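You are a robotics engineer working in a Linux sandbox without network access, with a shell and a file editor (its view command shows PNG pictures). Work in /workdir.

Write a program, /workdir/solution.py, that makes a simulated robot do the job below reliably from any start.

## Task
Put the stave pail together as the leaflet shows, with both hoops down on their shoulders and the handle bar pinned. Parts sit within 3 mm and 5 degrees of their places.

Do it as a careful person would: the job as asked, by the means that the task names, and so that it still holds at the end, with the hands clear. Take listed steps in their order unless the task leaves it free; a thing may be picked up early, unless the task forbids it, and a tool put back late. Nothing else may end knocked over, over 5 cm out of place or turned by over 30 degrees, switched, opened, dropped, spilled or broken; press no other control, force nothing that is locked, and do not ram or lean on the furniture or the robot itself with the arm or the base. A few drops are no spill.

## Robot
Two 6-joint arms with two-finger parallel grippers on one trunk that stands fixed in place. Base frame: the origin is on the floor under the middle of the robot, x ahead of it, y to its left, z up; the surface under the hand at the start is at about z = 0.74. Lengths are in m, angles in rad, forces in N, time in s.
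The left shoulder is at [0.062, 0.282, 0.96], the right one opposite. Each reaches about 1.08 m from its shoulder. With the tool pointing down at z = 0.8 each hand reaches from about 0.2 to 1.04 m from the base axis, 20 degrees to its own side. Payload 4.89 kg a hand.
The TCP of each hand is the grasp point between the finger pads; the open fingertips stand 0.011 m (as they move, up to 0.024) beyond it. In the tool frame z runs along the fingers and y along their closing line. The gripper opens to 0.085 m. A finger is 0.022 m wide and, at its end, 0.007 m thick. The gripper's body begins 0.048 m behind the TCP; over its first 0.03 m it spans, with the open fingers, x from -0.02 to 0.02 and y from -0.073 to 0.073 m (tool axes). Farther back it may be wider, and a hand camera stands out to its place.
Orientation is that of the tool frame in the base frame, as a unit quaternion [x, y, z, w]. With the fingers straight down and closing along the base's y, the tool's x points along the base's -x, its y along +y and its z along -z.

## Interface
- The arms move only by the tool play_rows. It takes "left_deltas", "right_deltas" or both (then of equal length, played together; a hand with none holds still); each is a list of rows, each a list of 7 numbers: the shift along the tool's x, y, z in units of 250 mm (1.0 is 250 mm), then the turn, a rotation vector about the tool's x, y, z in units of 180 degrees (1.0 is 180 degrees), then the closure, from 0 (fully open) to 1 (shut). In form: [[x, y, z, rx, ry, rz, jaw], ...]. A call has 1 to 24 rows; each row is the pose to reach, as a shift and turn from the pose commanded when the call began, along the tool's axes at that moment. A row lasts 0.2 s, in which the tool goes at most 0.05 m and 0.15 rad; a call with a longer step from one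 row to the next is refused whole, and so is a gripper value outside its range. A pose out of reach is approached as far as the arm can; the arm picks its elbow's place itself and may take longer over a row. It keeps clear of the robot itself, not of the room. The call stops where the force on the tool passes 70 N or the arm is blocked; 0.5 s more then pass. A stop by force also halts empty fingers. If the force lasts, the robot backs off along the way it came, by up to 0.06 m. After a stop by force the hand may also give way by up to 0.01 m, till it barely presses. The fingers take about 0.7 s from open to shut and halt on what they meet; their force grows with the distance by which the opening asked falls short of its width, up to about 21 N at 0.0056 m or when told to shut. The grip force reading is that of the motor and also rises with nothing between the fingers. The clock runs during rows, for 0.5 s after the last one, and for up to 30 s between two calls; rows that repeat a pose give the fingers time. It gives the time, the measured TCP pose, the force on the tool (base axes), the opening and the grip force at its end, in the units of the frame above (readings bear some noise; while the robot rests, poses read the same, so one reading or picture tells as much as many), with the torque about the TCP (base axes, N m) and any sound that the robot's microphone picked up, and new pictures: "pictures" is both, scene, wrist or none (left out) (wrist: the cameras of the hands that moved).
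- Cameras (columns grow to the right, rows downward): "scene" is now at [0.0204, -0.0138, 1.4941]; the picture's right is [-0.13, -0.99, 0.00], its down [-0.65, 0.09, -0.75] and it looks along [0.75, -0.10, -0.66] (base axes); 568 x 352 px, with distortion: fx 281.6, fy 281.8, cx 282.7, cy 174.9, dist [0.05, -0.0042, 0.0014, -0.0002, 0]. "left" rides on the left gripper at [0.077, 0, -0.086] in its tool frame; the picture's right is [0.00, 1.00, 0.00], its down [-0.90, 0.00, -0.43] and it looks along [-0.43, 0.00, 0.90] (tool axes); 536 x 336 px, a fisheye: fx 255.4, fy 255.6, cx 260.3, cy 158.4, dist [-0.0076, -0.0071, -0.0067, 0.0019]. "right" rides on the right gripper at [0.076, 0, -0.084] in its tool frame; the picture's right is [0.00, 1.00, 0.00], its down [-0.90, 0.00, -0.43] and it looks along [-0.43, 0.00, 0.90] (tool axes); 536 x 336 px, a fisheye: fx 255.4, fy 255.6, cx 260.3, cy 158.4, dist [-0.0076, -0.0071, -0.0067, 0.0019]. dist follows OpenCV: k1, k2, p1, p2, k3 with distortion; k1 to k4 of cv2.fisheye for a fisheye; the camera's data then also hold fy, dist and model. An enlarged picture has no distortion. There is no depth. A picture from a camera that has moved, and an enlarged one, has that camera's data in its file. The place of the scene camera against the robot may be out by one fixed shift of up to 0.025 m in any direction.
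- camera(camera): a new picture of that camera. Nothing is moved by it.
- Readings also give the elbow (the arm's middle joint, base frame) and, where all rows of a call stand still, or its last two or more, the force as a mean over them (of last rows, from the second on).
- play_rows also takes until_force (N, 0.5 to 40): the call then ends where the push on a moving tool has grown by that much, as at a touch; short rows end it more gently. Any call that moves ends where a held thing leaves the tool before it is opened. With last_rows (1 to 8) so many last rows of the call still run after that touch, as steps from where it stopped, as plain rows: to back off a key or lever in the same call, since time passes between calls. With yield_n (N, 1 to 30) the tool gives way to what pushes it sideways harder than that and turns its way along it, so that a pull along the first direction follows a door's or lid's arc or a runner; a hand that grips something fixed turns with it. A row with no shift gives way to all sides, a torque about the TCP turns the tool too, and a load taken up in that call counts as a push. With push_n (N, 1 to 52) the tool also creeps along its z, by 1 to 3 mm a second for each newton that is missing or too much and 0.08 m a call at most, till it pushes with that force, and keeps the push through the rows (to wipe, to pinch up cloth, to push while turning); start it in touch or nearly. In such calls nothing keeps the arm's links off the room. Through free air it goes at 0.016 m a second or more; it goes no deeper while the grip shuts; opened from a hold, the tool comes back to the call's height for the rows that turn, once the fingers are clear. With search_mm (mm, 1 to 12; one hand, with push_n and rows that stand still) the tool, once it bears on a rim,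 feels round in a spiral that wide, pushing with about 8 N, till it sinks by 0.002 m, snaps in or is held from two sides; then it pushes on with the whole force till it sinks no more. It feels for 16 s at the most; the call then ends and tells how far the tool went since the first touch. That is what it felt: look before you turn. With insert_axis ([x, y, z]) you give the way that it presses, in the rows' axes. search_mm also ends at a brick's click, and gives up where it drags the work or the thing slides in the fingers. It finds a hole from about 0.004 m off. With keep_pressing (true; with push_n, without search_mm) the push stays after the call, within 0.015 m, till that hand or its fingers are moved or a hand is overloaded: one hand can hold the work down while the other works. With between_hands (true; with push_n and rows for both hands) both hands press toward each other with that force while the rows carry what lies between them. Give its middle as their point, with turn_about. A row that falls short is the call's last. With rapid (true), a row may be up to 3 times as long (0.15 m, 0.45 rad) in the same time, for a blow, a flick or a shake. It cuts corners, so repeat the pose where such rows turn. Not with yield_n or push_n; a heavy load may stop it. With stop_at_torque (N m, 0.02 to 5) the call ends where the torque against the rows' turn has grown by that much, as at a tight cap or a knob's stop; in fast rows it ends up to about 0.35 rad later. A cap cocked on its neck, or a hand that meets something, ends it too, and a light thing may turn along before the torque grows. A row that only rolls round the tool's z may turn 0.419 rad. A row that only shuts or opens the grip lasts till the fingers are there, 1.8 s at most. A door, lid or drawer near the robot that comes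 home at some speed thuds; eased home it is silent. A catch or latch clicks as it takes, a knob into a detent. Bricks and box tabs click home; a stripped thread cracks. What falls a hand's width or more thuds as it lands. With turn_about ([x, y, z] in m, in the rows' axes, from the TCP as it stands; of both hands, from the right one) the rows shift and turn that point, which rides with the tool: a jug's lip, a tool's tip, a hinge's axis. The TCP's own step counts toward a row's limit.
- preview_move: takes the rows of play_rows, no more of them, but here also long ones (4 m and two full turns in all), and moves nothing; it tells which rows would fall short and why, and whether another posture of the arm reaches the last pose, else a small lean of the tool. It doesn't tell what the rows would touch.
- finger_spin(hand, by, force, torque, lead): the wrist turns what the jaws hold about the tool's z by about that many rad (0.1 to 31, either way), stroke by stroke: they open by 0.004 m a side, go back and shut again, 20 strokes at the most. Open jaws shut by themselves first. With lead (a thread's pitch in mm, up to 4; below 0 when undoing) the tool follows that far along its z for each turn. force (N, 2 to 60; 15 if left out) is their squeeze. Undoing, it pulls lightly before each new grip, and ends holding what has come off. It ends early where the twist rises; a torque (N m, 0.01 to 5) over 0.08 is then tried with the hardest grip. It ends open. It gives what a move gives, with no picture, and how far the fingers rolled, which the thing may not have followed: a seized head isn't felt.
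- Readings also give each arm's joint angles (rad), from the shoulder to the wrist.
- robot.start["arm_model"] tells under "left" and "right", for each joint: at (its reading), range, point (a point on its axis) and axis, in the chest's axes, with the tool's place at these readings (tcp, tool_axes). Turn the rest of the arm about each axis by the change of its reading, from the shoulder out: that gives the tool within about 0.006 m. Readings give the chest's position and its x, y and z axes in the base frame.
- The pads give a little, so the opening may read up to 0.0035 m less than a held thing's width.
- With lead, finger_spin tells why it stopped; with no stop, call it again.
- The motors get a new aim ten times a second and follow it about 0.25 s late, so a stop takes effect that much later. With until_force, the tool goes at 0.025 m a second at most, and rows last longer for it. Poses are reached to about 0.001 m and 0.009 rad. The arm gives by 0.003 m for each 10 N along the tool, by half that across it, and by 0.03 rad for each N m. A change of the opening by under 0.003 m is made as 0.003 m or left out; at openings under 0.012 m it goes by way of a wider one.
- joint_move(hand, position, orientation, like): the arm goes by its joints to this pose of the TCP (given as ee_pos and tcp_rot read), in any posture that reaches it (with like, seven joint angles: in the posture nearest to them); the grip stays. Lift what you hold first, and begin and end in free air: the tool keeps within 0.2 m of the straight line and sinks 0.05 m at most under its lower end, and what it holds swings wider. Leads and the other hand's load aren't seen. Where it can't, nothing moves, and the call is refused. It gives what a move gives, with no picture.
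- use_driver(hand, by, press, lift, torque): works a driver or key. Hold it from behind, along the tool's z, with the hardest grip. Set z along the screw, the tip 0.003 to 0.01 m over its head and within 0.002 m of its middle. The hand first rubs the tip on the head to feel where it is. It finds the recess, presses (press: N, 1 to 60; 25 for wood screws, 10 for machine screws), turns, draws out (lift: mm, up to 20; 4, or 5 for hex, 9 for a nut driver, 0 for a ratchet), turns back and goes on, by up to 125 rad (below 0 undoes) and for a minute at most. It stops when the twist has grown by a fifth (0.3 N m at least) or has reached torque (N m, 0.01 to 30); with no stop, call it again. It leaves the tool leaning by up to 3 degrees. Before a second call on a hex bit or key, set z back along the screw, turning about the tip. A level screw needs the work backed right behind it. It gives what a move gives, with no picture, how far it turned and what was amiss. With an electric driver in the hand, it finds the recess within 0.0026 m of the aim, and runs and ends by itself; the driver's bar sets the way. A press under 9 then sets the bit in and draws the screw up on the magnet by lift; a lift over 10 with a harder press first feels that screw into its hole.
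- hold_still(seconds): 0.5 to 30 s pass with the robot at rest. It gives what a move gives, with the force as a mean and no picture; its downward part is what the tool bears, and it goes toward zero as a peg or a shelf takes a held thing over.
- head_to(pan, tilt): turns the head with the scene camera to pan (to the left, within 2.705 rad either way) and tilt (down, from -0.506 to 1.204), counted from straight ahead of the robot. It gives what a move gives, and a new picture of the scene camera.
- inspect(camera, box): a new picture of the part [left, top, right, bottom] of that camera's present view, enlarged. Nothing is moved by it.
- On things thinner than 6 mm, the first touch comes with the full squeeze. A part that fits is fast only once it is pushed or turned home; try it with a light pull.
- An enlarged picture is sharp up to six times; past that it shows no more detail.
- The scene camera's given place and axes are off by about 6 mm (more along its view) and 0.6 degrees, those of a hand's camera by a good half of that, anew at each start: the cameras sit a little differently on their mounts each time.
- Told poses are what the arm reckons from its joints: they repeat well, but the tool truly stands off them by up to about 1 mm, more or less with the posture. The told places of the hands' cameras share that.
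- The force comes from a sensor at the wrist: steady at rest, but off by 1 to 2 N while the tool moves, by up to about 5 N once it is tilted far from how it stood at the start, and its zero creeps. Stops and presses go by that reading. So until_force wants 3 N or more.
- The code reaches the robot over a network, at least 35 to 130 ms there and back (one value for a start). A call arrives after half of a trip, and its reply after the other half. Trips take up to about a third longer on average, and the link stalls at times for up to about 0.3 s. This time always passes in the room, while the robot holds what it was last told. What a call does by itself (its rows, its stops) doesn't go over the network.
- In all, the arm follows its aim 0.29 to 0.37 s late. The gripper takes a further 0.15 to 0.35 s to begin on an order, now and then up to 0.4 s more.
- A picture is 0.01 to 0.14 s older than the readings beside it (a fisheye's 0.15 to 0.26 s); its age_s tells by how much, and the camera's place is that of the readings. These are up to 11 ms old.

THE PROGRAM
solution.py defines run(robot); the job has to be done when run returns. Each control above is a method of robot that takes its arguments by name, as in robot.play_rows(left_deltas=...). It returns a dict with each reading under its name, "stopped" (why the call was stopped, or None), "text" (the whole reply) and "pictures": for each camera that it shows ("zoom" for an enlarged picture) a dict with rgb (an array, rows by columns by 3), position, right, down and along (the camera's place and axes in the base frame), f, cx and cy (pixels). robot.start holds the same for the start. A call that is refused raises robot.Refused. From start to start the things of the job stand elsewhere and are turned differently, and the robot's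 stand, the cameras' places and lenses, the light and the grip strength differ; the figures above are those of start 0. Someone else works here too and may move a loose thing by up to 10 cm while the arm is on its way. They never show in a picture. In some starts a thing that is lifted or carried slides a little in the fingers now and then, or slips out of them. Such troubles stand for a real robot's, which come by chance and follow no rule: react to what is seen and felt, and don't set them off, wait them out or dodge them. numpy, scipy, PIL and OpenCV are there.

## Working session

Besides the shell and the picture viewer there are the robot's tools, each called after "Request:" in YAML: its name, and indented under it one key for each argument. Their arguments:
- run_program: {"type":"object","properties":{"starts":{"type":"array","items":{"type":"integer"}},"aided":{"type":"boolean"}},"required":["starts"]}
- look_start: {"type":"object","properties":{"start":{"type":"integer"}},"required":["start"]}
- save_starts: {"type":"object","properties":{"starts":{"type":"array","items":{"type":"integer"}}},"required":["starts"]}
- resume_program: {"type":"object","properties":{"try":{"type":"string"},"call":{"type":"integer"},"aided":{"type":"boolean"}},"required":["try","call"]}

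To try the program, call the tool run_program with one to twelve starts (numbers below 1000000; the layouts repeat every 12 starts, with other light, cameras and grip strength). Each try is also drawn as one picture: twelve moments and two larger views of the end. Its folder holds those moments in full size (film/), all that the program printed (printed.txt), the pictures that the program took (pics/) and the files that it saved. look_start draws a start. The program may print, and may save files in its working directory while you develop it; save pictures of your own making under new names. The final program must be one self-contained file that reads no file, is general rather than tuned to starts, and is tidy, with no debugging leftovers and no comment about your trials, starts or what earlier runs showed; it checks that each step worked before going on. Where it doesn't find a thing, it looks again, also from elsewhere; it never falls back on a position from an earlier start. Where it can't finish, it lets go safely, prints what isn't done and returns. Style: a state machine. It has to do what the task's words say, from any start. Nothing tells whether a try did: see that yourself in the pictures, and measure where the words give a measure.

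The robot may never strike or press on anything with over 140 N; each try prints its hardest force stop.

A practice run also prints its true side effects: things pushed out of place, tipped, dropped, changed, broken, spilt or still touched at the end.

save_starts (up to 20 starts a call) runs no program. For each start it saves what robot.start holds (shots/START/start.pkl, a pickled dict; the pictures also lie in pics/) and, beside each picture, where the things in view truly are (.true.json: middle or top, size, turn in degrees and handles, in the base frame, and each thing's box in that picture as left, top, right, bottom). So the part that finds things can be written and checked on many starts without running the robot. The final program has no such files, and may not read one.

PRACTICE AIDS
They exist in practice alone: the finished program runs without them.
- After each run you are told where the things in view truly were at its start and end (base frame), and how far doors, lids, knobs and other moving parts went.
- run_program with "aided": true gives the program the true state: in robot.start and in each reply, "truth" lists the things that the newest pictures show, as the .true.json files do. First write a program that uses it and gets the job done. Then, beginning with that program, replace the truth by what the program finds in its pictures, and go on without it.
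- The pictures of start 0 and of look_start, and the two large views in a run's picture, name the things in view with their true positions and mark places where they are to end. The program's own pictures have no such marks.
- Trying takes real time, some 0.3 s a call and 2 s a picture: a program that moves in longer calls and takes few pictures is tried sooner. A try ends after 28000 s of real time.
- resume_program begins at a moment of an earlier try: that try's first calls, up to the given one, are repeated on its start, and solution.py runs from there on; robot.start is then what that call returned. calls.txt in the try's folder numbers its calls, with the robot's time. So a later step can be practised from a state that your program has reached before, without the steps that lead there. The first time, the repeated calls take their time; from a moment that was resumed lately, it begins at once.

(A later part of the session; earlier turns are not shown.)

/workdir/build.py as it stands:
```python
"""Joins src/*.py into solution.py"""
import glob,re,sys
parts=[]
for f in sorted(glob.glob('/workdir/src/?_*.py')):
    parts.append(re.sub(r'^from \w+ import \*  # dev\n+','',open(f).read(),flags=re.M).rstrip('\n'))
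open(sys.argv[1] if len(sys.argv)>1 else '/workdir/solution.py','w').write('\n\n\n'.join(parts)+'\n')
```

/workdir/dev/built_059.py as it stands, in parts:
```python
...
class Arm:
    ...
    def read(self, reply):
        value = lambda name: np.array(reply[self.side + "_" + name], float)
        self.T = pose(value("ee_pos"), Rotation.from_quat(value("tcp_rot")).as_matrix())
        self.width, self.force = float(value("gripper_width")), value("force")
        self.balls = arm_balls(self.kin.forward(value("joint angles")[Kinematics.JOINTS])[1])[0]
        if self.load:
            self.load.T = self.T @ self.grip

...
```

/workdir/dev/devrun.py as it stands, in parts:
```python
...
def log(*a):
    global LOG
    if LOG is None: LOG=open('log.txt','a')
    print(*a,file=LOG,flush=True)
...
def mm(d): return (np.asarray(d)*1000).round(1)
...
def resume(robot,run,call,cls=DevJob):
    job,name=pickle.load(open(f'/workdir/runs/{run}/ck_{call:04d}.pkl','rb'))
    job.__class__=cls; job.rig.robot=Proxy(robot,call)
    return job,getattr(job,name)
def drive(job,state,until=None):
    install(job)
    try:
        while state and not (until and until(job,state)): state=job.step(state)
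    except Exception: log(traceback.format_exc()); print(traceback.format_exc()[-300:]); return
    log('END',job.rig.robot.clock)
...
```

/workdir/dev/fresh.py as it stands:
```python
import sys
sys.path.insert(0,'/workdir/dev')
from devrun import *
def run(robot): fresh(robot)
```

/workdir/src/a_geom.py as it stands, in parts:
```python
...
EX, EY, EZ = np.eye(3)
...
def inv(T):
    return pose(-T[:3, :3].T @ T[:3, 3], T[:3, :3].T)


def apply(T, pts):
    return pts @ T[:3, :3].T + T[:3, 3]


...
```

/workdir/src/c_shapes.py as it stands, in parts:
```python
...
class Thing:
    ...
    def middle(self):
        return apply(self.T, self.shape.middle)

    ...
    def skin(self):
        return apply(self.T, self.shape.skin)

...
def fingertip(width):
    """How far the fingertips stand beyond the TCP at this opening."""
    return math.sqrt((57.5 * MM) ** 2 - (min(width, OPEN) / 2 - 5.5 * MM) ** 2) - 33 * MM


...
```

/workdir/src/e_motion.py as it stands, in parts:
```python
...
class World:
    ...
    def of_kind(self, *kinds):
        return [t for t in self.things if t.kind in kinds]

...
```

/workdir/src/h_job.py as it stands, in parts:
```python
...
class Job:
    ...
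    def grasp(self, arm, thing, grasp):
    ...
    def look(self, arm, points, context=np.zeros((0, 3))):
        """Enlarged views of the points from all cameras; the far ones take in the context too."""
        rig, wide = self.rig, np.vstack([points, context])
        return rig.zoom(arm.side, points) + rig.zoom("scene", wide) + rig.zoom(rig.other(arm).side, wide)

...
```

View /workdir/v/a.png

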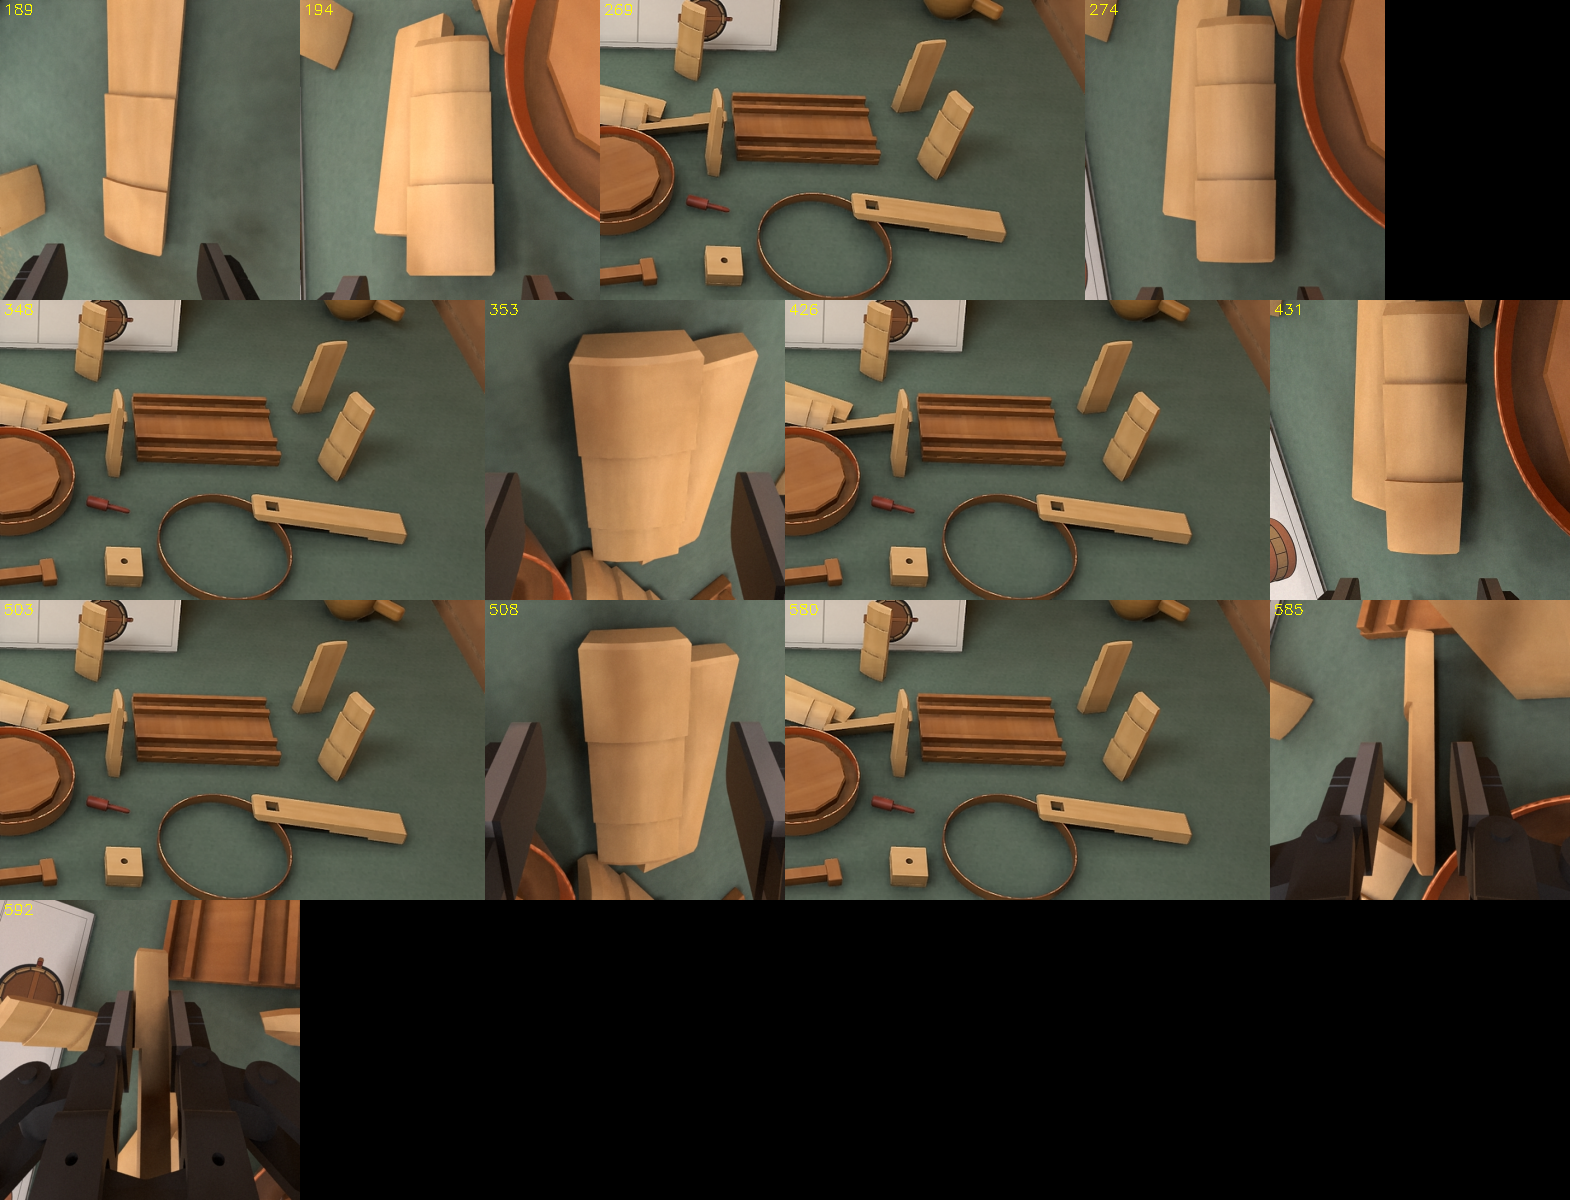

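```bash
cd /workdir; grep -h " bar \|drag" runs/037_start60/log.txt runs/033_start48/log.txt runs/030_start24/log.txt | grep "pick\|drag" | cut -c1-200; cp dev/fresh.py solution.py
```

```text
[475] t=736 cpu=137 drag right short [ 0.796 -0.153  0.748] shift=[ 35.4 -18.6   0. ] cost=1.2
[604] t=958 cpu=179 drag right short [ 0.859 -0.031  0.748] shift=[-39.9  -3.1   0. ] cost=0.5
[770] t=1216 cpu=221 pick left bar [0.534 0.163 0.747] final=True cost=1.0 along=[ 0.34  0.   -0.94] closing=[0. 1. 0.] z=21 open=50 park=False
[65] t=115 cpu=35 drag left bar [0.533 0.163 0.748] shift=[16.9 36.2  0. ] cost=0.4
[514] t=774 cpu=135 drag right short [ 0.854 -0.027  0.747] shift=[-34.6 -20.    0. ] cost=1.2
[680] t=1032 cpu=175 pick left bar [0.546 0.193 0.747] final=True cost=1.0 along=[ 0.34  0.   -0.94] closing=[0. 1. 0.] z=21 open=50 park=False
```

Request:
run_program:
  starts: [114,120]
  aided: true

```text
start 114: the program ran to its end; ended at 1933 s after 1153 calls; force stops 0; side effects: none; picture: runs/066_start114/film.png
truly, at the start (base frame, m): pail bottom middle [0.661, 0.043, 0.754], turned 12.0 degrees; short stave middle [0.708, -0.373, 0.8], turned -156.0 degrees; short stave middle [0.885, -0.063, 0.8], turned -127.0 degrees; short stave middle [0.824, -0.367, 0.8], turned 101.0 degrees; long stave middle [0.616, -0.343, 0.753], turned 175.0 degrees; short stave middle [0.761, -0.049, 0.759], turned 11.0 degrees; short stave middle [0.701, -0.091, 0.8], turned 5.0 degrees; short stave middle [0.857, 0.052, 0.8], turned -157.0 degrees; short stave middle [0.783, 0.056, 0.756], turned 174.0 degrees; short stave middle [0.877, 0.294, 0.8], turned 86.0 degrees; long stave middle [0.797, 0.141, 0.757], turned 105.0 degrees; short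 stave middle [0.819, 0.441, 0.8], turned 80.0 degrees; short stave middle [0.812, 0.032, 0.747], turned -11.0 degrees; wide hoop middle [0.586, 0.341, 0.752], turned 30.0 degrees; narrow hoop middle [0.571, -0.214, 0.747], turned -176.0 degrees; handle bar middle [0.51, 0.078, 0.747], turned 100.0 degrees
truly, at the end (base frame, m): pail bottom middle [0.661, 0.043, 0.754], turned 12.0 degrees; short stave middle [0.715, 0.091, 0.814], turned 133.0 degrees; short stave middle [0.613, 0.096, 0.814], turned -138.0 degrees; short stave middle [0.731, 0.057, 0.814], turned 101.0 degrees; long stave middle [0.675, -0.028, 0.843], turned 11.0 degrees; short stave middle [0.71, -0.01, 0.814], turned 41.0 degrees; short stave middle [0.593, 0.065, 0.814], turned -108.0 degrees; short stave middle [0.684, 0.111, 0.814], turned 162.0 degrees; short stave middle [0.607, -0.005, 0.814], turned -49.0 degrees; short stave middle [0.638, -0.025, 0.814], turned -18.0 degrees; long stave middle [0.646, 0.113, 0.843], turned -169.0 degrees; short stave middle [0.73, 0.021, 0.814], turned 71.0 degrees; short stave middle [0.591, 0.029, 0.814], turned -79.0 degrees; wide hoop middle [0.662, 0.042, 0.808], turned -50.0 degrees; narrow hoop middle [0.662, 0.043, 0.849], turned 166.0 degrees; handle bar middle [0.662, 0.037, 0.909], turned -78.0 degrees
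pick: the fingers did not close on the short stave
pick: the fingers did not close on the short stave
pick: the fingers did not close on the short stave
pick: the fingers did not close on the short stave
pick: the fingers did not close on the short stave
The pail is together.

start 120: the program ran to its end; ended at 1759 s after 1078 calls; force stops 0; side effects: none; picture: runs/066_start120/film.png
truly, at the start (base frame, m): pail bottom middle [0.66, 0.02, 0.754], turned -90.0 degrees; short stave middle [0.796, -0.153, 0.753], turned 1.0 degrees; short stave middle [0.624, -0.158, 0.8], turned -65.0 degrees; short stave middle [0.722, -0.298, 0.809], turned -59.0 degrees; long stave middle [0.845, -0.19, 0.746], turned -171.0 degrees; short stave middle [0.884, -0.072, 0.79], turned -71.0 degrees; short stave middle [0.808, -0.384, 0.8], turned 139.0 degrees; short stave middle [0.818, 0.128, 0.8], turned -122.0 degrees; short stave middle [0.823, 0.213, 0.8], turned 32.0 degrees; short stave middle [0.471, 0.234, 0.8], turned 58.0 degrees; long stave middle [0.793, 0.071, 0.829], turned 26.0 degrees; short stave middle [0.541, -0.077, 0.8], turned -48.0 degrees; short stave middle [0.75, 0.393, 0.8], turned -50.0 degrees; wide hoop middle [0.553, 0.364, 0.752], turned 100.0 degrees; narrow hoop middle [0.545, -0.332, 0.747], turned 112.0 degrees; handle bar middle [0.535, 0.163, 0.747], turned 5.0 degrees
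truly, at the end (base frame, m): pail bottom middle [0.66, 0.02, 0.754], turned -90.0 degrees; short stave middle [0.598, -0.016, 0.814], turned -60.0 degrees; short stave middle [0.723, -0.016, 0.814], turned 60.0 degrees; short stave middle [0.697, -0.042, 0.814], turned 30.0 degrees; long stave middle [0.66, 0.092, 0.843], turned 180.0 degrees; short stave middle [0.588, 0.019, 0.814], turned -89.0 degrees; short stave middle [0.732, 0.02, 0.814], turned 90.0 degrees; short stave middle [0.696, 0.083, 0.814], turned 150.0 degrees; short stave middle [0.625, -0.043, 0.814], turned -30.0 degrees; short stave middle [0.597, 0.055, 0.814], turned -119.0 degrees; long stave middle [0.661, -0.052, 0.843], turned 1.0 degrees; short stave middle [0.722, 0.057, 0.814], turned 121.0 degrees; short stave middle [0.624, 0.082, 0.814], turned -149.0 degrees; wide hoop middle [0.661, 0.02, 0.808], turned 35.0 degrees; narrow hoop middle [0.66, 0.02, 0.849], turned 171.0 degrees; handle bar middle [0.66, 0.015, 0.909], turned -89.0 degrees
pick: stopped in row 4 (right hand): the held thing left the tool; the commanded pose is now the measured one
pick: the short stave is not where it should be
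pick: stopped in row 3 (left hand): the held thing left the tool; the commanded pose is now the measured one
Once more: the pin has shifted in the hand
The pail is together.
```

```bash
cd /workdir; python build.py; grep -v "stray\|truth\|adj \|down True\| inspect\| choose\| clear_site" runs/066_start114/log.txt | cut -c1-230 | head -90
```

```text
[0] t=0 cpu=0 survey 
   found {'bottom': [0.77], 'wide': [0.72], 'narrow': [0.76], 'short': [0.87, 0.78, 0.83, 0.88, 0.84, 0.78, 0.72, 0.83, 0.55, 0.78], 'long': [0.93, 0.9], 'bar': [0.86], 'pin': [0.87], 'rack': [0.68, 0.62], 'block': [0.83], 'leafle
[123] t=232 cpu=94 pick left short [0.857 0.053 0.8  ] final=True cost=0.0 along=[ 0.  0. -1.] closing=[0. 1. 0.] z=117 open=30 park=True
   closed 131 10.4 [ 0.1  0.1 -0.5]
[135] t=252 cpu=94 park 
   stop 139 stopped in row 7 (left hand): touch; the commanded pose now lies on the row's line, as far l [-0.3  0.1  0.5] [0.7123 0.4936 0.8575]
[143] t=265 cpu=101 pick left long [0.797 0.142 0.757] final=False cost=2.3 along=[ 0.5  -0.87 -0.  ] closing=[-0.87 -0.5  -0.  ] z=22 open=59 park=True
[155] t=285 cpu=101 park 
[163] t=298 cpu=105 pick left short [0.782 0.057 0.758] final=False cost=3.5 along=[ 0.   -0.87  0.5 ] closing=[-1. -0. -0.] z=9 open=49 park=True
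!! TROUBLE [172] pick: the fingers did not close on the short stave [49.2, 85.1]
[172] t=315 cpu=106 recover 
[173] t=318 cpu=106 survey 
   found {'bottom': [0.76], 'wide': [0.68], 'narrow': [0.73], 'short': [0.87, 0.8, 0.8, 0.87, 0.84, 0.81, 0.75, 0.83, 0.65, 0.81], 'long': [0.89, 0.9], 'bar': [0.84], 'pin': [0.83], 'rack': [0.69, 0.61], 'block': [0.81], 'leaflet'
[238] t=434 cpu=143 pick left short [0.784 0.057 0.757] final=False cost=3.2 along=[ 0.   -0.97  0.26] closing=[-1. -0. -0.] z=2 open=49 park=True
!! TROUBLE [247] pick: the fingers did not close on the short stave [49.6, 85.1]
[247] t=455 cpu=144 recover 
[248] t=458 cpu=144 survey 
   found {'bottom': [0.76], 'wide': [0.7], 'narrow': [0.74], 'short': [0.87, 0.8, 0.79, 0.88, 0.82, 0.79, 0.7, 0.83, 0.69, 0.8], 'long': [0.89, 0.9], 'bar': [0.81], 'pin': [0.86], 'rack': [0.68, 0.61], 'block': [0.78], 'leaflet': 
[313] t=575 cpu=181 pick left short [0.785 0.056 0.757] final=False cost=3.4 along=[ 0.   -0.87  0.5 ] closing=[1. 0. 0.] z=19 open=49 park=True
!! TROUBLE [322] pick: the fingers did not close on the short stave [49.2, 85.1]
[322] t=596 cpu=183 recover 
[323] t=600 cpu=183 survey 
   found {'bottom': [0.77], 'wide': [0.71], 'narrow': [0.75], 'short': [0.87, 0.8, 0.8, 0.88, 0.83, 0.79, 0.74, 0.83, 0.73, 0.81], 'long': [0.9, 0.91], 'bar': [0.83], 'pin': [0.85], 'rack': [0.69, 0.62], 'block': [0.79], 'leaflet'
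[388] t=723 cpu=231 pick left short [0.788 0.056 0.756] final=False cost=1.8 along=[ 0.   -0.97  0.26] closing=[1. 0. 0.] z=14 open=54 park=True
   stop 396 stopped in row 2 (left hand): the held thing left the tool; the commanded pose is now the  l [ 0.6 -0.1 -0.2] [0.7865 0.1028 0.7789]
!! TROUBLE [397] pick: the fingers did not close on the short stave [54.4, 85.1]
[397] t=747 cpu=234 recover 
[398] t=750 cpu=234 survey 
   found {'bottom': [0.77], 'wide': [0.71], 'narrow': [0.74], 'short': [0.87, 0.8, 0.78, 0.88, 0.83, 0.78, 0.74, 0.83, 0.7, 0.81], 'long': [0.86, 0.89], 'bar': [0.82], 'pin': [0.83], 'rack': [0.68, 0.64], 'block': [0.78], 'leaflet
[463] t=872 cpu=280 pick left short [ 0.761 -0.048  0.759] final=False cost=5.5 along=[-0.71  0.   -0.71] closing=[-0. -1. -0.] z=40 open=36 park=True
   closed 471 15.9 [ 1.1 -1.7 -0.3]
[475] t=890 cpu=281 park 
   stop 480 stopped in row 7 (left hand): touch; the commanded pose now lies on the row's line, as far l [-0.2 -0.5 -0.9] [0.5703 0.3456 0.7795]
[485] t=906 cpu=285 pick right pin [ 0.628 -0.082  0.747] final=True cost=0.2 along=[-0.91 -0.   -0.42] closing=[-0. -1. -0.] z=50 open=34 park=True
   closed 493 14.1 [-0.1 -0.9  0.8]
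[497] t=926 cpu=286 park 
   stop 501 stopped in row 7 (right hand): touch; the commanded pose now lies on the row's line, as fa r [-0.2 -0.9  2.1] [ 0.7595 -0.4805  0.7684]
[505] t=940 cpu=289 pick left long [0.594 0.524 0.748] final=False cost=5.8 along=[ 0. -1.  0.] closing=[-1. -0. -0.] z=70 open=60 park=False
[515] t=955 cpu=289 hand_over 
   closed 523 10.4 [-0.9  0.   0.6]
[529] t=978 cpu=291 carry 
[534] t=984 cpu=292 set_stave slot 0
[540] t=990 cpu=294 pick right long [ 0.616 -0.343  0.753] final=False cost=6.0 along=[0. 1. 0.] closing=[1. 0. 0.] z=100 open=58 park=False
[551] t=1005 cpu=295 hand_over 
   closed 560 10.4 [ 1.7 -1.5  0.4]
[565] t=1031 cpu=296 carry 
[571] t=1041 cpu=298 set_stave slot 6
   stop 572 stopped in row 9 (left hand): touch; the commanded pose now lies on the row's line, as far l [0.6 0.3 0.1] [ 0.6762 -0.0253  0.9193]
[577] t=1047 cpu=301 pick left short [0.711 0.496 0.8  ] final=True cost=0.4 along=[-0.26  0.   -0.97] closing=[0. 1. 0.] z=119 open=30 park=False
   closed 584 10.4 [ 0.8 -0.1 -0.3]
[587] t=1063 cpu=301 carry 
[592] t=1070 cpu=302 set_stave slot 11
   stop 593 stopped in row 15 (left hand): touch; the commanded pose now lies on the row's line, as fa l [0.1 0.  0.2] [0.689  0.1079 0.872 ]
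[598] t=1076 cpu=305 pick left short [0.59  0.344 0.8  ] final=True cost=0.4 along=[ 0.26  0.   -0.97] closing=[-0. -1. -0.] z=119 open=30 park=False
   closed 606 10.4 [ 0.7  0.2 -0.5]
[609] t=1092 cpu=306 carry 
[614] t=1098 cpu=306 set_stave slot 7
   stop 615 stopped in row 15 (left hand): touch; the commanded pose now lies on the row's line, as fa l [ 0.4 -0.5  0.2] [ 0.7133 -0.0026  0.8728]
[620] t=1106 cpu=307 pick right short [ 0.708 -0.372  0.8  ] final=True cost=1.1 along=[ 0.  0. -1.] closing=[0. 1. 0.] z=117 open=30 park=False
   closed 627 10.4 [-0.3  0.1  1.7]
[630] t=1120 cpu=308 carry 
[635] t=1128 cpu=309 set_stave slot 10
[641] t=1135 cpu=310 pick right short [ 0.824 -0.367  0.8  ] final=True cost=1.1 along=[ 0.  0. -1.] closing=[-0. -1. -0.] z=117 open=30 park=False
   closed 649 10.4 [0.  0.4 1.4]
[652] t=1151 cpu=310 carry 
[657] t=1158 cpu=311 set_stave slot 9
[663] t=1165 cpu=312 pick left short [0.819 0.442 0.8  ] final=True cost=1.5 along=[ 0.  0. -1.] closing=[-0. -1. -0.] z=117 open=30 park=False
   closed 671 10.4 [ 0.4 -0.3 -0.6]
[674] t=1181 cpu=313 carry 
[679] t=1188 cpu=313 set_stave slot 8
[685] t=1194 cpu=315 pick right short [ 0.885 -0.062  0.8  ] final=True cost=0.4 along=[ 0.26  0.   -0.97] closing=[0. 1. 0.] z=119 open=30 park=False
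   closed 693 10.4 [-0.3  0.6  1.6]
[697] t=1210 cpu=316 carry 
[702] t=1218 cpu=317 set_stave slot 1
[708] t=1225 cpu=318 pick left short [0.877 0.295 0.8  ] final=True cost=0.4 along=[-0.26  0.   -0.97] closing=[-0. -1. -0.] z=119 open=30 park=False
   closed 716 10.4 [ 0.  -0.2 -0.8]
[720] t=1242 cpu=319 carry 
[726] t=1252 cpu=320 set_stave slot 5
[732] t=1259 cpu=321 pick left short [ 0.701 -0.091  0.8  ] final=True cost=1.4 along=[ 0.26  0.   -0.97] closing=[-0. -1. -0.] z=119 open=30 park=False
   closed 740 10.4 [ 0.7 -0.4 -0.2]
[744] t=1272 cpu=322 carry 
[750] t=1282 cpu=323 set_stave slot 2
   stop 751 stopped in row 15 (left hand): touch; the commanded pose now lies on the row's line, as fa l [-0.2  0.2 -0.6] [0.5932 0.0568 0.8737]
[756] t=1289 cpu=326 pick left short [0.79  0.056 0.757] final=False cost=10.5 along=[ 0.   -0.87  0.5 ] closing=[1. 0. 0.] z=19 open=49 park=False
!! TROUBLE [765] pick: the fingers did not close on the short stave [49.2, 19.2]
   OFF [('short', [0.814, 0.025, 0.747], 94, 3)]
[765] t=1308 cpu=330 recover 
[766] t=1311 cpu=330 survey 
   found {'bottom': [0.73], 'wide': [0.78], 'narrow': [0.68], 'short': [0.75, 0.75, 0.39, 0.57, 0.65, 0.53, 0.0, 0.6, 0.0, 0.82], 'long': [0.72, 0.72], 'bar': [0.79], 'pin': [0.7], 'rack': [0.71, 0.74], 'block': [0.78], 'leaflet':
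[831] t=1432 cpu=370 pick left short [0.792 0.055 0.755] final=False cost=7.2 along=[ 0.   -0.87  0.5 ] closing=[-1. -0. -0.] z=-3 open=61 park=False
```

```bash
cd /workdir; grep "TROUBLE\|drag\|draw\|park=True\| bar \[\|survey\|retry" runs/066_start120/log.txt | grep -v "adj " | cut -c1-230 | head -60
```

```text
[0] t=0 cpu=0 survey 
[65] t=118 cpu=33 drag left bar [0.534 0.163 0.748] shift=[17.  36.2  0. ] cost=0.4
[75] t=135 cpu=33 survey 
[139] t=250 cpu=64 pick left pin [ 0.806 -0.034  0.747] final=True cost=0.1 along=[-0.97 -0.   -0.26] closing=[0. 1. 0.] z=47 open=34 park=True
!! TROUBLE [192] pick: stopped in row 4 (right hand): the held thing left the tool; the commanded pose is now the measured one [19.2, 13.5]
[202] t=336 cpu=69 survey 
!! TROUBLE [496] pick: the short stave is not where it should be [19.2, 61.3]
[496] t=769 cpu=136 survey 
[561] t=894 cpu=187 drag right short [ 0.796 -0.154  0.746] shift=[ 35.7 -18.    0. ] cost=1.2
[571] t=916 cpu=188 survey 
[672] t=1092 cpu=238 drag right short [ 0.854 -0.033  0.758] shift=[-30.9  25.5   0. ] cost=0.5
[682] t=1117 cpu=239 survey 
!! TROUBLE [795] pick: stopped in row 3 (left hand): the held thing left the tool; the commanded pose is now the measured one [0.0, 19.2]
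[795] t=1311 cpu=282 survey 
[916] t=1500 cpu=334 drag left bar [0.549 0.196 0.748] shift=[-1.3 40.   0. ] cost=0.4
[926] t=1522 cpu=336 survey 
[994] t=1643 cpu=377 pick left bar [0.548 0.231 0.747] final=True cost=1.0 along=[ 0.34  0.   -0.94] closing=[0. 1. 0.] z=21 open=50 park=False
!! retry [1053] the pin has shifted in the hand [ -0.    1.7  -0.8   8.2  30.3 -26.5]
```

```bash
cd /workdir; grep -v "stray\|truth\|down True\| inspect\| choose\| clear_site" runs/066_start114/log.txt | cut -c1-230 | sed -n '/^\[756\]/,/^\[870\]/p' | head -24; grep -A3 "^\[163\].*pick\|^\[238\].*pick\|^\[313\].*pick\|^\[388\].*pick" runs/066_start114/log.txt | cut -c1-200; grep -h "TROUBLE.*did not close" runs/*/log.txt | wc -l;  grep -c "TROUBLE.*did not close" runs/*/log.txt | grep -v ":0"
```

```text
[756] t=1289 cpu=326 pick left short [0.79  0.056 0.757] final=False cost=10.5 along=[ 0.   -0.87  0.5 ] closing=[1. 0. 0.] z=19 open=49 park=False
   adj 761 3 views short [ 0.5 -2.4 -1.1 10.2 -0.2 -2.4] s=0.56 v=177
!! TROUBLE [765] pick: the fingers did not close on the short stave [49.2, 19.2]
   OFF [('short', [0.814, 0.025, 0.747], 94, 3)]
[765] t=1308 cpu=330 recover 
[766] t=1311 cpu=330 survey 
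   found {'bottom': [0.73], 'wide': [0.78], 'narrow': [0.68], 'short': [0.75, 0.75, 0.39, 0.57, 0.65, 0.53, 0.0, 0.6, 0.0, 0.82], 'long': [0.72, 0.72], 'bar': [0.79], 'pin': [0.7], 'rack': [0.71, 0.74], 'block': [0.78], 'leaflet':
[831] t=1432 cpu=370 pick left short [0.792 0.055 0.755] final=False cost=7.2 along=[ 0.   -0.87  0.5 ] closing=[-1. -0. -0.] z=-3 open=61 park=False
[831] t=1432 cpu=373 drag right short [0.792 0.055 0.755] shift=[-5.5 39.6  0. ] cost=1.4
   closed 833 0.0 [0.1 0.6 1. ]
   adj 837 3 views short [-0.1 -0.3 -0.   0.8  2.9 -1.2] s=0.85 v=160
   stop 839 stopped in row 12 (right hand): touch; the commanded pose now lies on the row's line, as f r [0.  0.2 1.7] [0.799  0.0721 0.7892]
[841] t=1459 cpu=373 survey 
   found {'bottom': [0.74], 'wide': [0.72], 'narrow': [0.69], 'short': [0.76, 0.75, 0.37, 0.56, 0.65, 0.54, 0.61, 0.0, 0.82, 0.0], 'long': [0.72, 0.72], 'bar': [0.78], 'pin': [0.68], 'rack': [0.71, 0.74], 'block': [0.76], 'leaflet
[906] t=1582 cpu=417 pick left short [0.791 0.056 0.756] final=False cost=7.7 along=[ 0.   -0.97  0.26] closing=[1. 0. 0.] z=14 open=49 park=False
   adj 911 3 views short [ 0.7 -1.3 -1.1  8.6  3.3  0.3] s=0.67 v=176
   adj 918 3 views short [-0.1  0.1  0.  23.   1.3 -8.8] s=0.78 v=196
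[918] t=1602 cpu=418 hand_over 
   adj 923 3 views short [-0.1 -0.1  0.4  4.5 -3.5 -2.3] s=0.81 v=175
   closed 926 10.4 [0.2 0.9 1.8]
   adj 932 3 views short [ 0.7 -0.   0.4 -0.8  8.6 -0.7] s=0.85 v=169
[932] t=1625 cpu=419 carry 
   adj 937 3 views bottom [-0.1  0.1 -0.   0.   0.  -1.1] s=0.54 v=228
   adj 937 3 views short [ -0.5  -0.2   0.1 -12.1  -1.9  -8.7] s=0.77 v=178 | bottom [ 0.6  0.  -0.  -0.  -0.   0.6] s=0.66 v=230
[163] t=298 cpu=105 pick left short [0.782 0.057 0.758] final=False cost=3.5 along=[ 0.   -0.87  0.5 ] closing=[-1. -0. -0.] z=9 open=49 park=True
   adj 168 3 views short [ 1.1  0.3 -2.3  7.2  2.9  2.1] s=0.64 v=270
!! TROUBLE [172] pick: the fingers did not close on the short stave [49.2, 85.1]
[172] t=315 cpu=106 recover 
--
[238] t=434 cpu=143 pick left short [0.784 0.057 0.757] final=False cost=3.2 along=[ 0.   -0.97  0.26] closing=[-1. -0. -0.] z=2 open=49 park=True
   adj 243 3 views short [ 0.3 -0.1 -1.7 11.8  5.1  6. ] s=0.73 v=269
!! TROUBLE [247] pick: the fingers did not close on the short stave [49.6, 85.1]
[247] t=455 cpu=144 recover 
--
[313] t=575 cpu=181 pick left short [0.785 0.056 0.757] final=False cost=3.4 along=[ 0.   -0.87  0.5 ] closing=[1. 0. 0.] z=19 open=49 park=True
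   adj 318 3 views short [ 1.2 -1.  -1.4  7.7  3.3  2.9] s=0.60 v=277
!! TROUBLE [322] pick: the fingers did not close on the short stave [49.2, 85.1]
[322] t=596 cpu=183 recover 
--
[388] t=723 cpu=231 pick left short [0.788 0.056 0.756] final=False cost=1.8 along=[ 0.   -0.97  0.26] closing=[1. 0. 0.] z=14 open=54 park=True
   adj 393 3 views short [ 0.6 -1.1 -1.1 17.3  5.7  7.1] s=0.69 v=275
   stop 396 stopped in row 2 (left hand): the held thing left the tool; the commanded pose is now the  l [ 0.6 -0.1 -0.2] [0.7865 0.1028 0.7789]
!! TROUBLE [397] pick: the fingers did not close on the short stave [54.4, 85.1]
13
runs/030_start30/log.txt:3
runs/032_start42/log.txt:2
runs/037_start60/log.txt:1
runs/037_start62/log.txt:1
runs/056_start90/log.txt:1
runs/066_start114/log.txt:5
```

```bash
cd /workdir; cat > solution.py <<'E'
import sys
sys.path.insert(0,'/workdir/dev')
from devrun import *
def run(robot):
    job,state=resume(robot,'066_start114',163); rig=job.rig
    keep=rig.set_jaws
    def sj(arm,o):
        th=job.plan.thing; pts=th.skin[::20]
        log('before',mm(arm.width),mm(o),arm.T[:3,3],'grasp width',mm(job.plan.grasp.width),'tip in stave',mm(apply(inv(th.T)@arm.T,fingertip(job.plan.grasp.width)*EZ)))
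        job.look(arm,pts); keep(arm,o); log('after',mm(arm.width),arm.force); job.look(arm,pts)
        log([(t['centre'],t['tilt'],t['yaw']) for t in rig.robot.truth if t['name']=='short stave' and abs(t['centre'][0]-0.8)<0.03 and abs(t['centre'][1]-0.04)<0.03])
    rig.set_jaws=sj
    for t in job.world.of_kind('short'):
        if np.linalg.norm(t.middle[:2]-[0.8,0.04])<0.04: log(t.middle,t.T[:3,:3])
    drive(job,state,lambda j,s:s in(j.recover,j.park))
E
```

```text
(no output)
```

Request:
resume_program:
  try: "066_start114"
  call: 163
  aided: true

```text
start 114: the program ran to its end; ended at 299 s after 0 calls; force stops 0; side effects: none; picture: runs/067_start114/film.png
truly, at the start (base frame, m): pail bottom middle [0.661, 0.043, 0.754], turned 12.0 degrees; short stave middle [0.708, -0.373, 0.8], turned -156.0 degrees; short stave middle [0.885, -0.063, 0.8], turned -127.0 degrees; short stave middle [0.824, -0.367, 0.8], turned 101.0 degrees; long stave middle [0.616, -0.343, 0.753], turned 175.0 degrees; short stave middle [0.761, -0.049, 0.759], turned 11.0 degrees; short stave middle [0.701, -0.091, 0.8], turned 5.0 degrees; short stave middle [0.857, 0.052, 0.8], turned -157.0 degrees; short stave middle [0.783, 0.056, 0.756], turned 174.0 degrees; short stave middle [0.877, 0.294, 0.8], turned 86.0 degrees; long stave middle [0.797, 0.141, 0.757], turned 105.0 degrees; short stave middle [0.819, 0.441, 0.8], turned 80.0 degrees; short stave middle [0.812, 0.032, 0.747], turned -11.0 degrees; wide hoop middle [0.586, 0.341, 0.752], turned 30.0 degrees; narrow hoop middle [0.571, -0.214, 0.747], turned -176.0 degrees; handle bar middle [0.51, 0.078, 0.747], turned 100.0 degrees
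truly, at the end (base frame, m): pail bottom middle [0.661, 0.043, 0.754], turned 12.0 degrees; short stave middle [0.708, -0.373, 0.8], turned -156.0 degrees; short stave middle [0.885, -0.063, 0.8], turned -127.0 degrees; short stave middle [0.824, -0.367, 0.8], turned 101.0 degrees; long stave middle [0.616, -0.343, 0.753], turned 175.0 degrees; short stave middle [0.761, -0.049, 0.759], turned 11.0 degrees; short stave middle [0.701, -0.091, 0.8], turned 5.0 degrees; short stave middle [0.711, 0.495, 0.8], turned -140.0 degrees; short stave middle [0.783, 0.056, 0.755], turned 174.0 degrees; short stave middle [0.877, 0.294, 0.8], turned 86.0 degrees; long stave middle [0.594, 0.522, 0.748], turned 129.0 degrees; short stave middle [0.819, 0.441, 0.8], turned 80.0 degrees; short stave middle [0.811, 0.033, 0.747], turned -11.0 degrees; wide hoop middle [0.586, 0.341, 0.752], turned 30.0 degrees; narrow hoop middle [0.571, -0.214, 0.747], turned -176.0 degrees; handle bar middle [0.51, 0.078, 0.747], turned 100.0 degrees
                                           ~~~~~~~~^^^^^^^
  File "/workdir/dev/devrun.py", line 74, in step
    pickle.dump((s,state.__name__),open(f'ck_{r.n:04d}.pkl','wb'))
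    ~~~~~~~~~~~^^^^^^^^^^^^^^^^^^^^^^^^^^^^^^^^^^^^^^^^^^^^^^^^^^^
AttributeError: Can't get local object 'run.<locals>.sj'
```

```bash
cd /workdir && python build.py && wc -l solution.py && awk 'length>120' solution.py | head && cp solution.py dev/built_068.py && diff <(cat dev/built_059.py) solution.py | wc -l && ls
```

```text
3058 solution.py
162
build.py
dev
pics
runs
shots
solution.py
src
src_bak1
src_bak2
src_bak3
src_bak4
src_bak5
src_bak6
src_bak7
src_bak8
src_bak9
start0
v
```

```bash
cd /workdir && diff dev/built_059.py solution.py; python -c "import ast;ast.parse(open('solution.py').read())"; python -m pyflakes solution.py 2>&1 | head
```

```text
1899,1902c1899,1902
< def share(points, views, colour):
<     """How much of what lies at the points shows this class of colour."""
<     pixels = [(v, v.project(points)) for v in views]
<     shown = [sample(colours(v), px)[sample(unmasked(v), px) > 250, colour] for v, px in pixels]
---
> def share(points, views, colour, screens=()):
>     """How much of what lies at the points shows this class of colour, where the screens don't hide it."""
>     pixels = [(v, v.project(points)[~hidden_by(screens, v.pose[:3, 3], points, 3 * MM)]) for v in views]
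>     shown = [sample(colours(v), px)[sample(unmasked(v), px) > 250, colour] for v, px in pixels if len(px)]
1905a1906,1913
> def bare(hoop, views):
>     """How much pale wood shows where the hoop's wall would face a camera."""
>     radius, height = HOOPS[hoop.kind]
>     wall = apply(hoop.T, layers((polygon(radius, 36), height / 2)))
>     facing = [wall[(unit(wall - hoop.middle) * unit(v.pose[:3, 3] - wall)).sum(1) > 0.3] for v in views]
>     return np.mean([share(points, [v], PALE) for points, v in zip(facing, views) if len(points)] or [0])
> 
> 
1917a1926,1927
>     if thing.kind in HOOPS:
>         return [thing.at(shifted(about_middle(0.1 * heading(a)), 8 * MM * EZ)) for a in degrees(0, 120)]
1923a1934,1938
> LONG_SLOTS, FAR_SLOTS, NEAR_SLOTS = (0, 6), (7, 8, 9, 10, 11), (1, 2, 3, 4, 5)
> 
> 
> def stave_place(bottom, slot):
>     return bottom.T @ turned(slot * FACET * EZ) @ pose([0, APOTHEM + 0.4 * MM, FLOOR])
1948a1964,1965
>     if thing.kind in HOOPS and 0.99 < abs(thing.T[2, 2]) < 1:
>         guesses.append(thing.at(laid_flat(world, thing)))
1969c1986
<         self.world, self.views, self.joined = world, views, joined
---
>         self.world, self.views, self.joined = world, views, list(joined)
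1974,1975c1991,1993
<                      self.calibrate, self.find_rings, self.find_lying_staves, self.find_small_things, self.find_pin,
<                      self.find_leaning_staves, self.calibrate, self.review, self.note_clutter):
---
>                      self.calibrate, self.find_rings, self.find_leaning_hoops, self.drop_unseated,
>                      self.find_lying_staves, self.find_small_things, self.find_pin, self.find_leaning_staves,
>                      self.find_seated_staves, self.calibrate, self.review, self.note_clutter):
1983,1984c2001,2006
<     def share(self, thing, colour, points=core):
<         return share(points(thing), nearest_views(thing, self.views), colour)
---
>     def share(self, thing, colour):
>         return share(core(thing), nearest_views(thing, self.views), colour)
> 
>     def crown_share(self, stave):
>         fallen = [hoop for hoop in self.world.of_kind(*HOOPS) if hoop not in self.joined]
>         return share(crown(stave), nearest_views(stave, self.views), PALE, fallen)
1989c2011
<             return thing.visible < 60 or self.share(thing, PALE, crown) > 0.65
---
>             return True
2015a2038,2043
>     def drop_unseated(self):
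>         """The staves of the pail are told by their colour, once the hoops that may hide them are known."""
>         for stave in self.world.of_kind(*STAVE_LENGTH):
>             if stave in self.joined and stave.visible >= 60 and self.crown_share(stave) < 0.65:
>                 self.world.things.remove(stave)
> 
2047a2076,2081
>     def admit_hoop(self, hoop):
>         """The other hoop and the staves' shoulders have much the same edges, and must not pass for it."""
>         apart = all(np.linalg.norm(hoop.middle - other.middle) > 0.012 for other in self.world.of_kind(*HOOPS))
>         if apart and self.missing(hoop.kind) and hoop.score > SEEN and bare(hoop, self.views) < 0.6:
>             self.world.things.append(hoop)
> 
2070c2104
<                 self.admit([hoop_on(bottom, kind, nearest_views(bottom, self.views), self.world.things)])
---
>                 self.admit_hoop(hoop_on(bottom, kind, nearest_views(bottom, self.views), self.world.things))
2118,2119c2152,2153
<     def leftovers(self):
<         """Clouds of points that no view sees through and that the known things don't account for."""
---
>     def votes(self):
>         """For points over the table: how many views see through them, see something unknown there, and see them."""
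2134,2135c2168,2173
<         clear, odd, seen = np.moveaxis(votes, -1, 0)
<         solid = (clear < 0.08 * seen) & (odd > 0.2 * seen + 255)
---
>         return grid, heights, np.moveaxis(votes, -1, 0) / 255
> 
>     def leftovers(self):
>         """Clouds of points that no view sees through and that the known things don't account for."""
>         grid, heights, (clear, odd, seen) = self.votes()
>         solid = (clear < 0.08 * seen) & (odd > 0.2 * seen + 1)
2138c2176
<         for leaflet in leaflets:
---
>         for leaflet in self.world.of_kind("leaflet"):
2142c2180
<         return [cloud for cloud in clouds if cloud[:, 2].min() < world.table_z + 0.05]
---
>         return [cloud for cloud in clouds if cloud[:, 2].min() < self.world.table_z + 0.05]
2158a2197,2226
>     def find_leaning_hoops(self):
>         """A hoop that has fallen may lean on or hang from something, so it is looked for at all tilts."""
>         kinds = [kind for kind in HOOPS if self.missing(kind)]
>         if not kinds:
>             return
>         grid, heights, (clear, odd, seen) = self.votes()
>         unknown = (odd - clear) / (seen + 1)
>         unknown -= np.maximum(ndimage.uniform_filter(unknown, 7), 0)
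>         reach, circle, peaks = 16, layers((polygon(HOOPS["narrow"][0], 24), 0)), []
>         padded = np.pad(unknown, reach, constant_values=-1)
>         for tilt in np.radians(range(9, 90, 9)):
>             for a in np.arange(0, 2 * math.pi, 0.16 / math.sin(tilt)):
>                 R = rot(tilt * heading(a))
>                 corners = reach + np.round(circle @ R.T / grid.step).astype(int)[:, [2, 0, 1]]
>                 merit = sum(padded[tuple(map(slice, corner, corner + unknown.shape))] for corner in corners)
>                 z, *cell = np.unravel_index(merit.argmax(), merit.shape)
>                 peaks.append((merit.max(), grid.points(cell, heights[z]), R))
>         finds = [self.best([centred(kind, middle, R) for kind in kinds], reaches=(14, 10) + COARSE)
>                  for _, middle, R in sorted(peaks, key=lambda peak: -peak[0])[:10]]
>         for hoop in sorted(finds, key=lambda hoop: -hoop.score):
>             self.admit_hoop(hoop)
> 
>     def find_seated_staves(self):
>         """Between its neighbours a stave hardly shows, so each empty place in the pail is looked at."""
>         for slot in range(FACETS) if len(self.joined) > 1 else []:
>             stave = Thing("long" if slot in LONG_SLOTS else "short", stave_place(self.joined[0], slot))
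>             if self.missing(stave.kind) and not clashes(stave, self.world.things) and self.crown_share(stave) > 0.8:
>                 self.world.things.append(stave)
>                 self.joined.append(stave)
> 
2193d2260
< LONG_SLOTS, FAR_SLOTS, NEAR_SLOTS = (0, 6), (7, 8, 9, 10, 11), (1, 2, 3, 4, 5)
2266c2333
<         return T @ turned(slot * FACET * EZ) @ pose([0, APOTHEM + 0.4 * MM, FLOOR])
---
>         return stave_place(self.bottom, slot)
2343a2411
> EMPTY = 1.0 * MM                                     # shut jaws that read less than this hold nothing
2435c2503
<         if abs(arm.width - grasp.width) > 3 * MM:
---
>         if abs(arm.width - grasp.width) > 3 * MM or arm.width < EMPTY:
2933a3002
>         """If the tip misses the hole, the next tries feel for it along the line of sight, where sight is least sure."""
2937,2938c3006,3008
<         self.rig.slide(arm, self.goal(1), step=0.005)
<         self.rig.feel(arm, shifted(self.goal(2), -1 * MM * EZ), force=5 + self.retries, step=0.003)
---
>         aside = 0.8 * PROBES[self.catches] * unit((arm.load.middle - self.rig.lens(arm.side).pose[:3, 3]) * [1, 1, 0])
>         self.rig.slide(arm, shifted(self.goal(1), aside), step=0.005)
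>         self.rig.feel(arm, shifted(self.goal(2), aside - 1 * MM * EZ), force=5 + self.retries, step=0.003)
2940c3010,3013
<         return self.let_go() if self.is_down() else self.retry("the pin is not down in its hole")
---
>         if self.is_down():
>             return self.let_go()
>         self.catches += 1
>         return self.retry("the pin is not down in its hole")
2951c3024,3025
<             if arm.load and (self.find_load(arm, self.look(arm, arm.load.skin[::20])) or arm.width > 4 * MM):
---
>             if arm.load and arm.width >= EMPTY:
>                 self.find_load(arm, self.look(arm, arm.load.skin[::20]))
python3.13: No module named pyflakes
```

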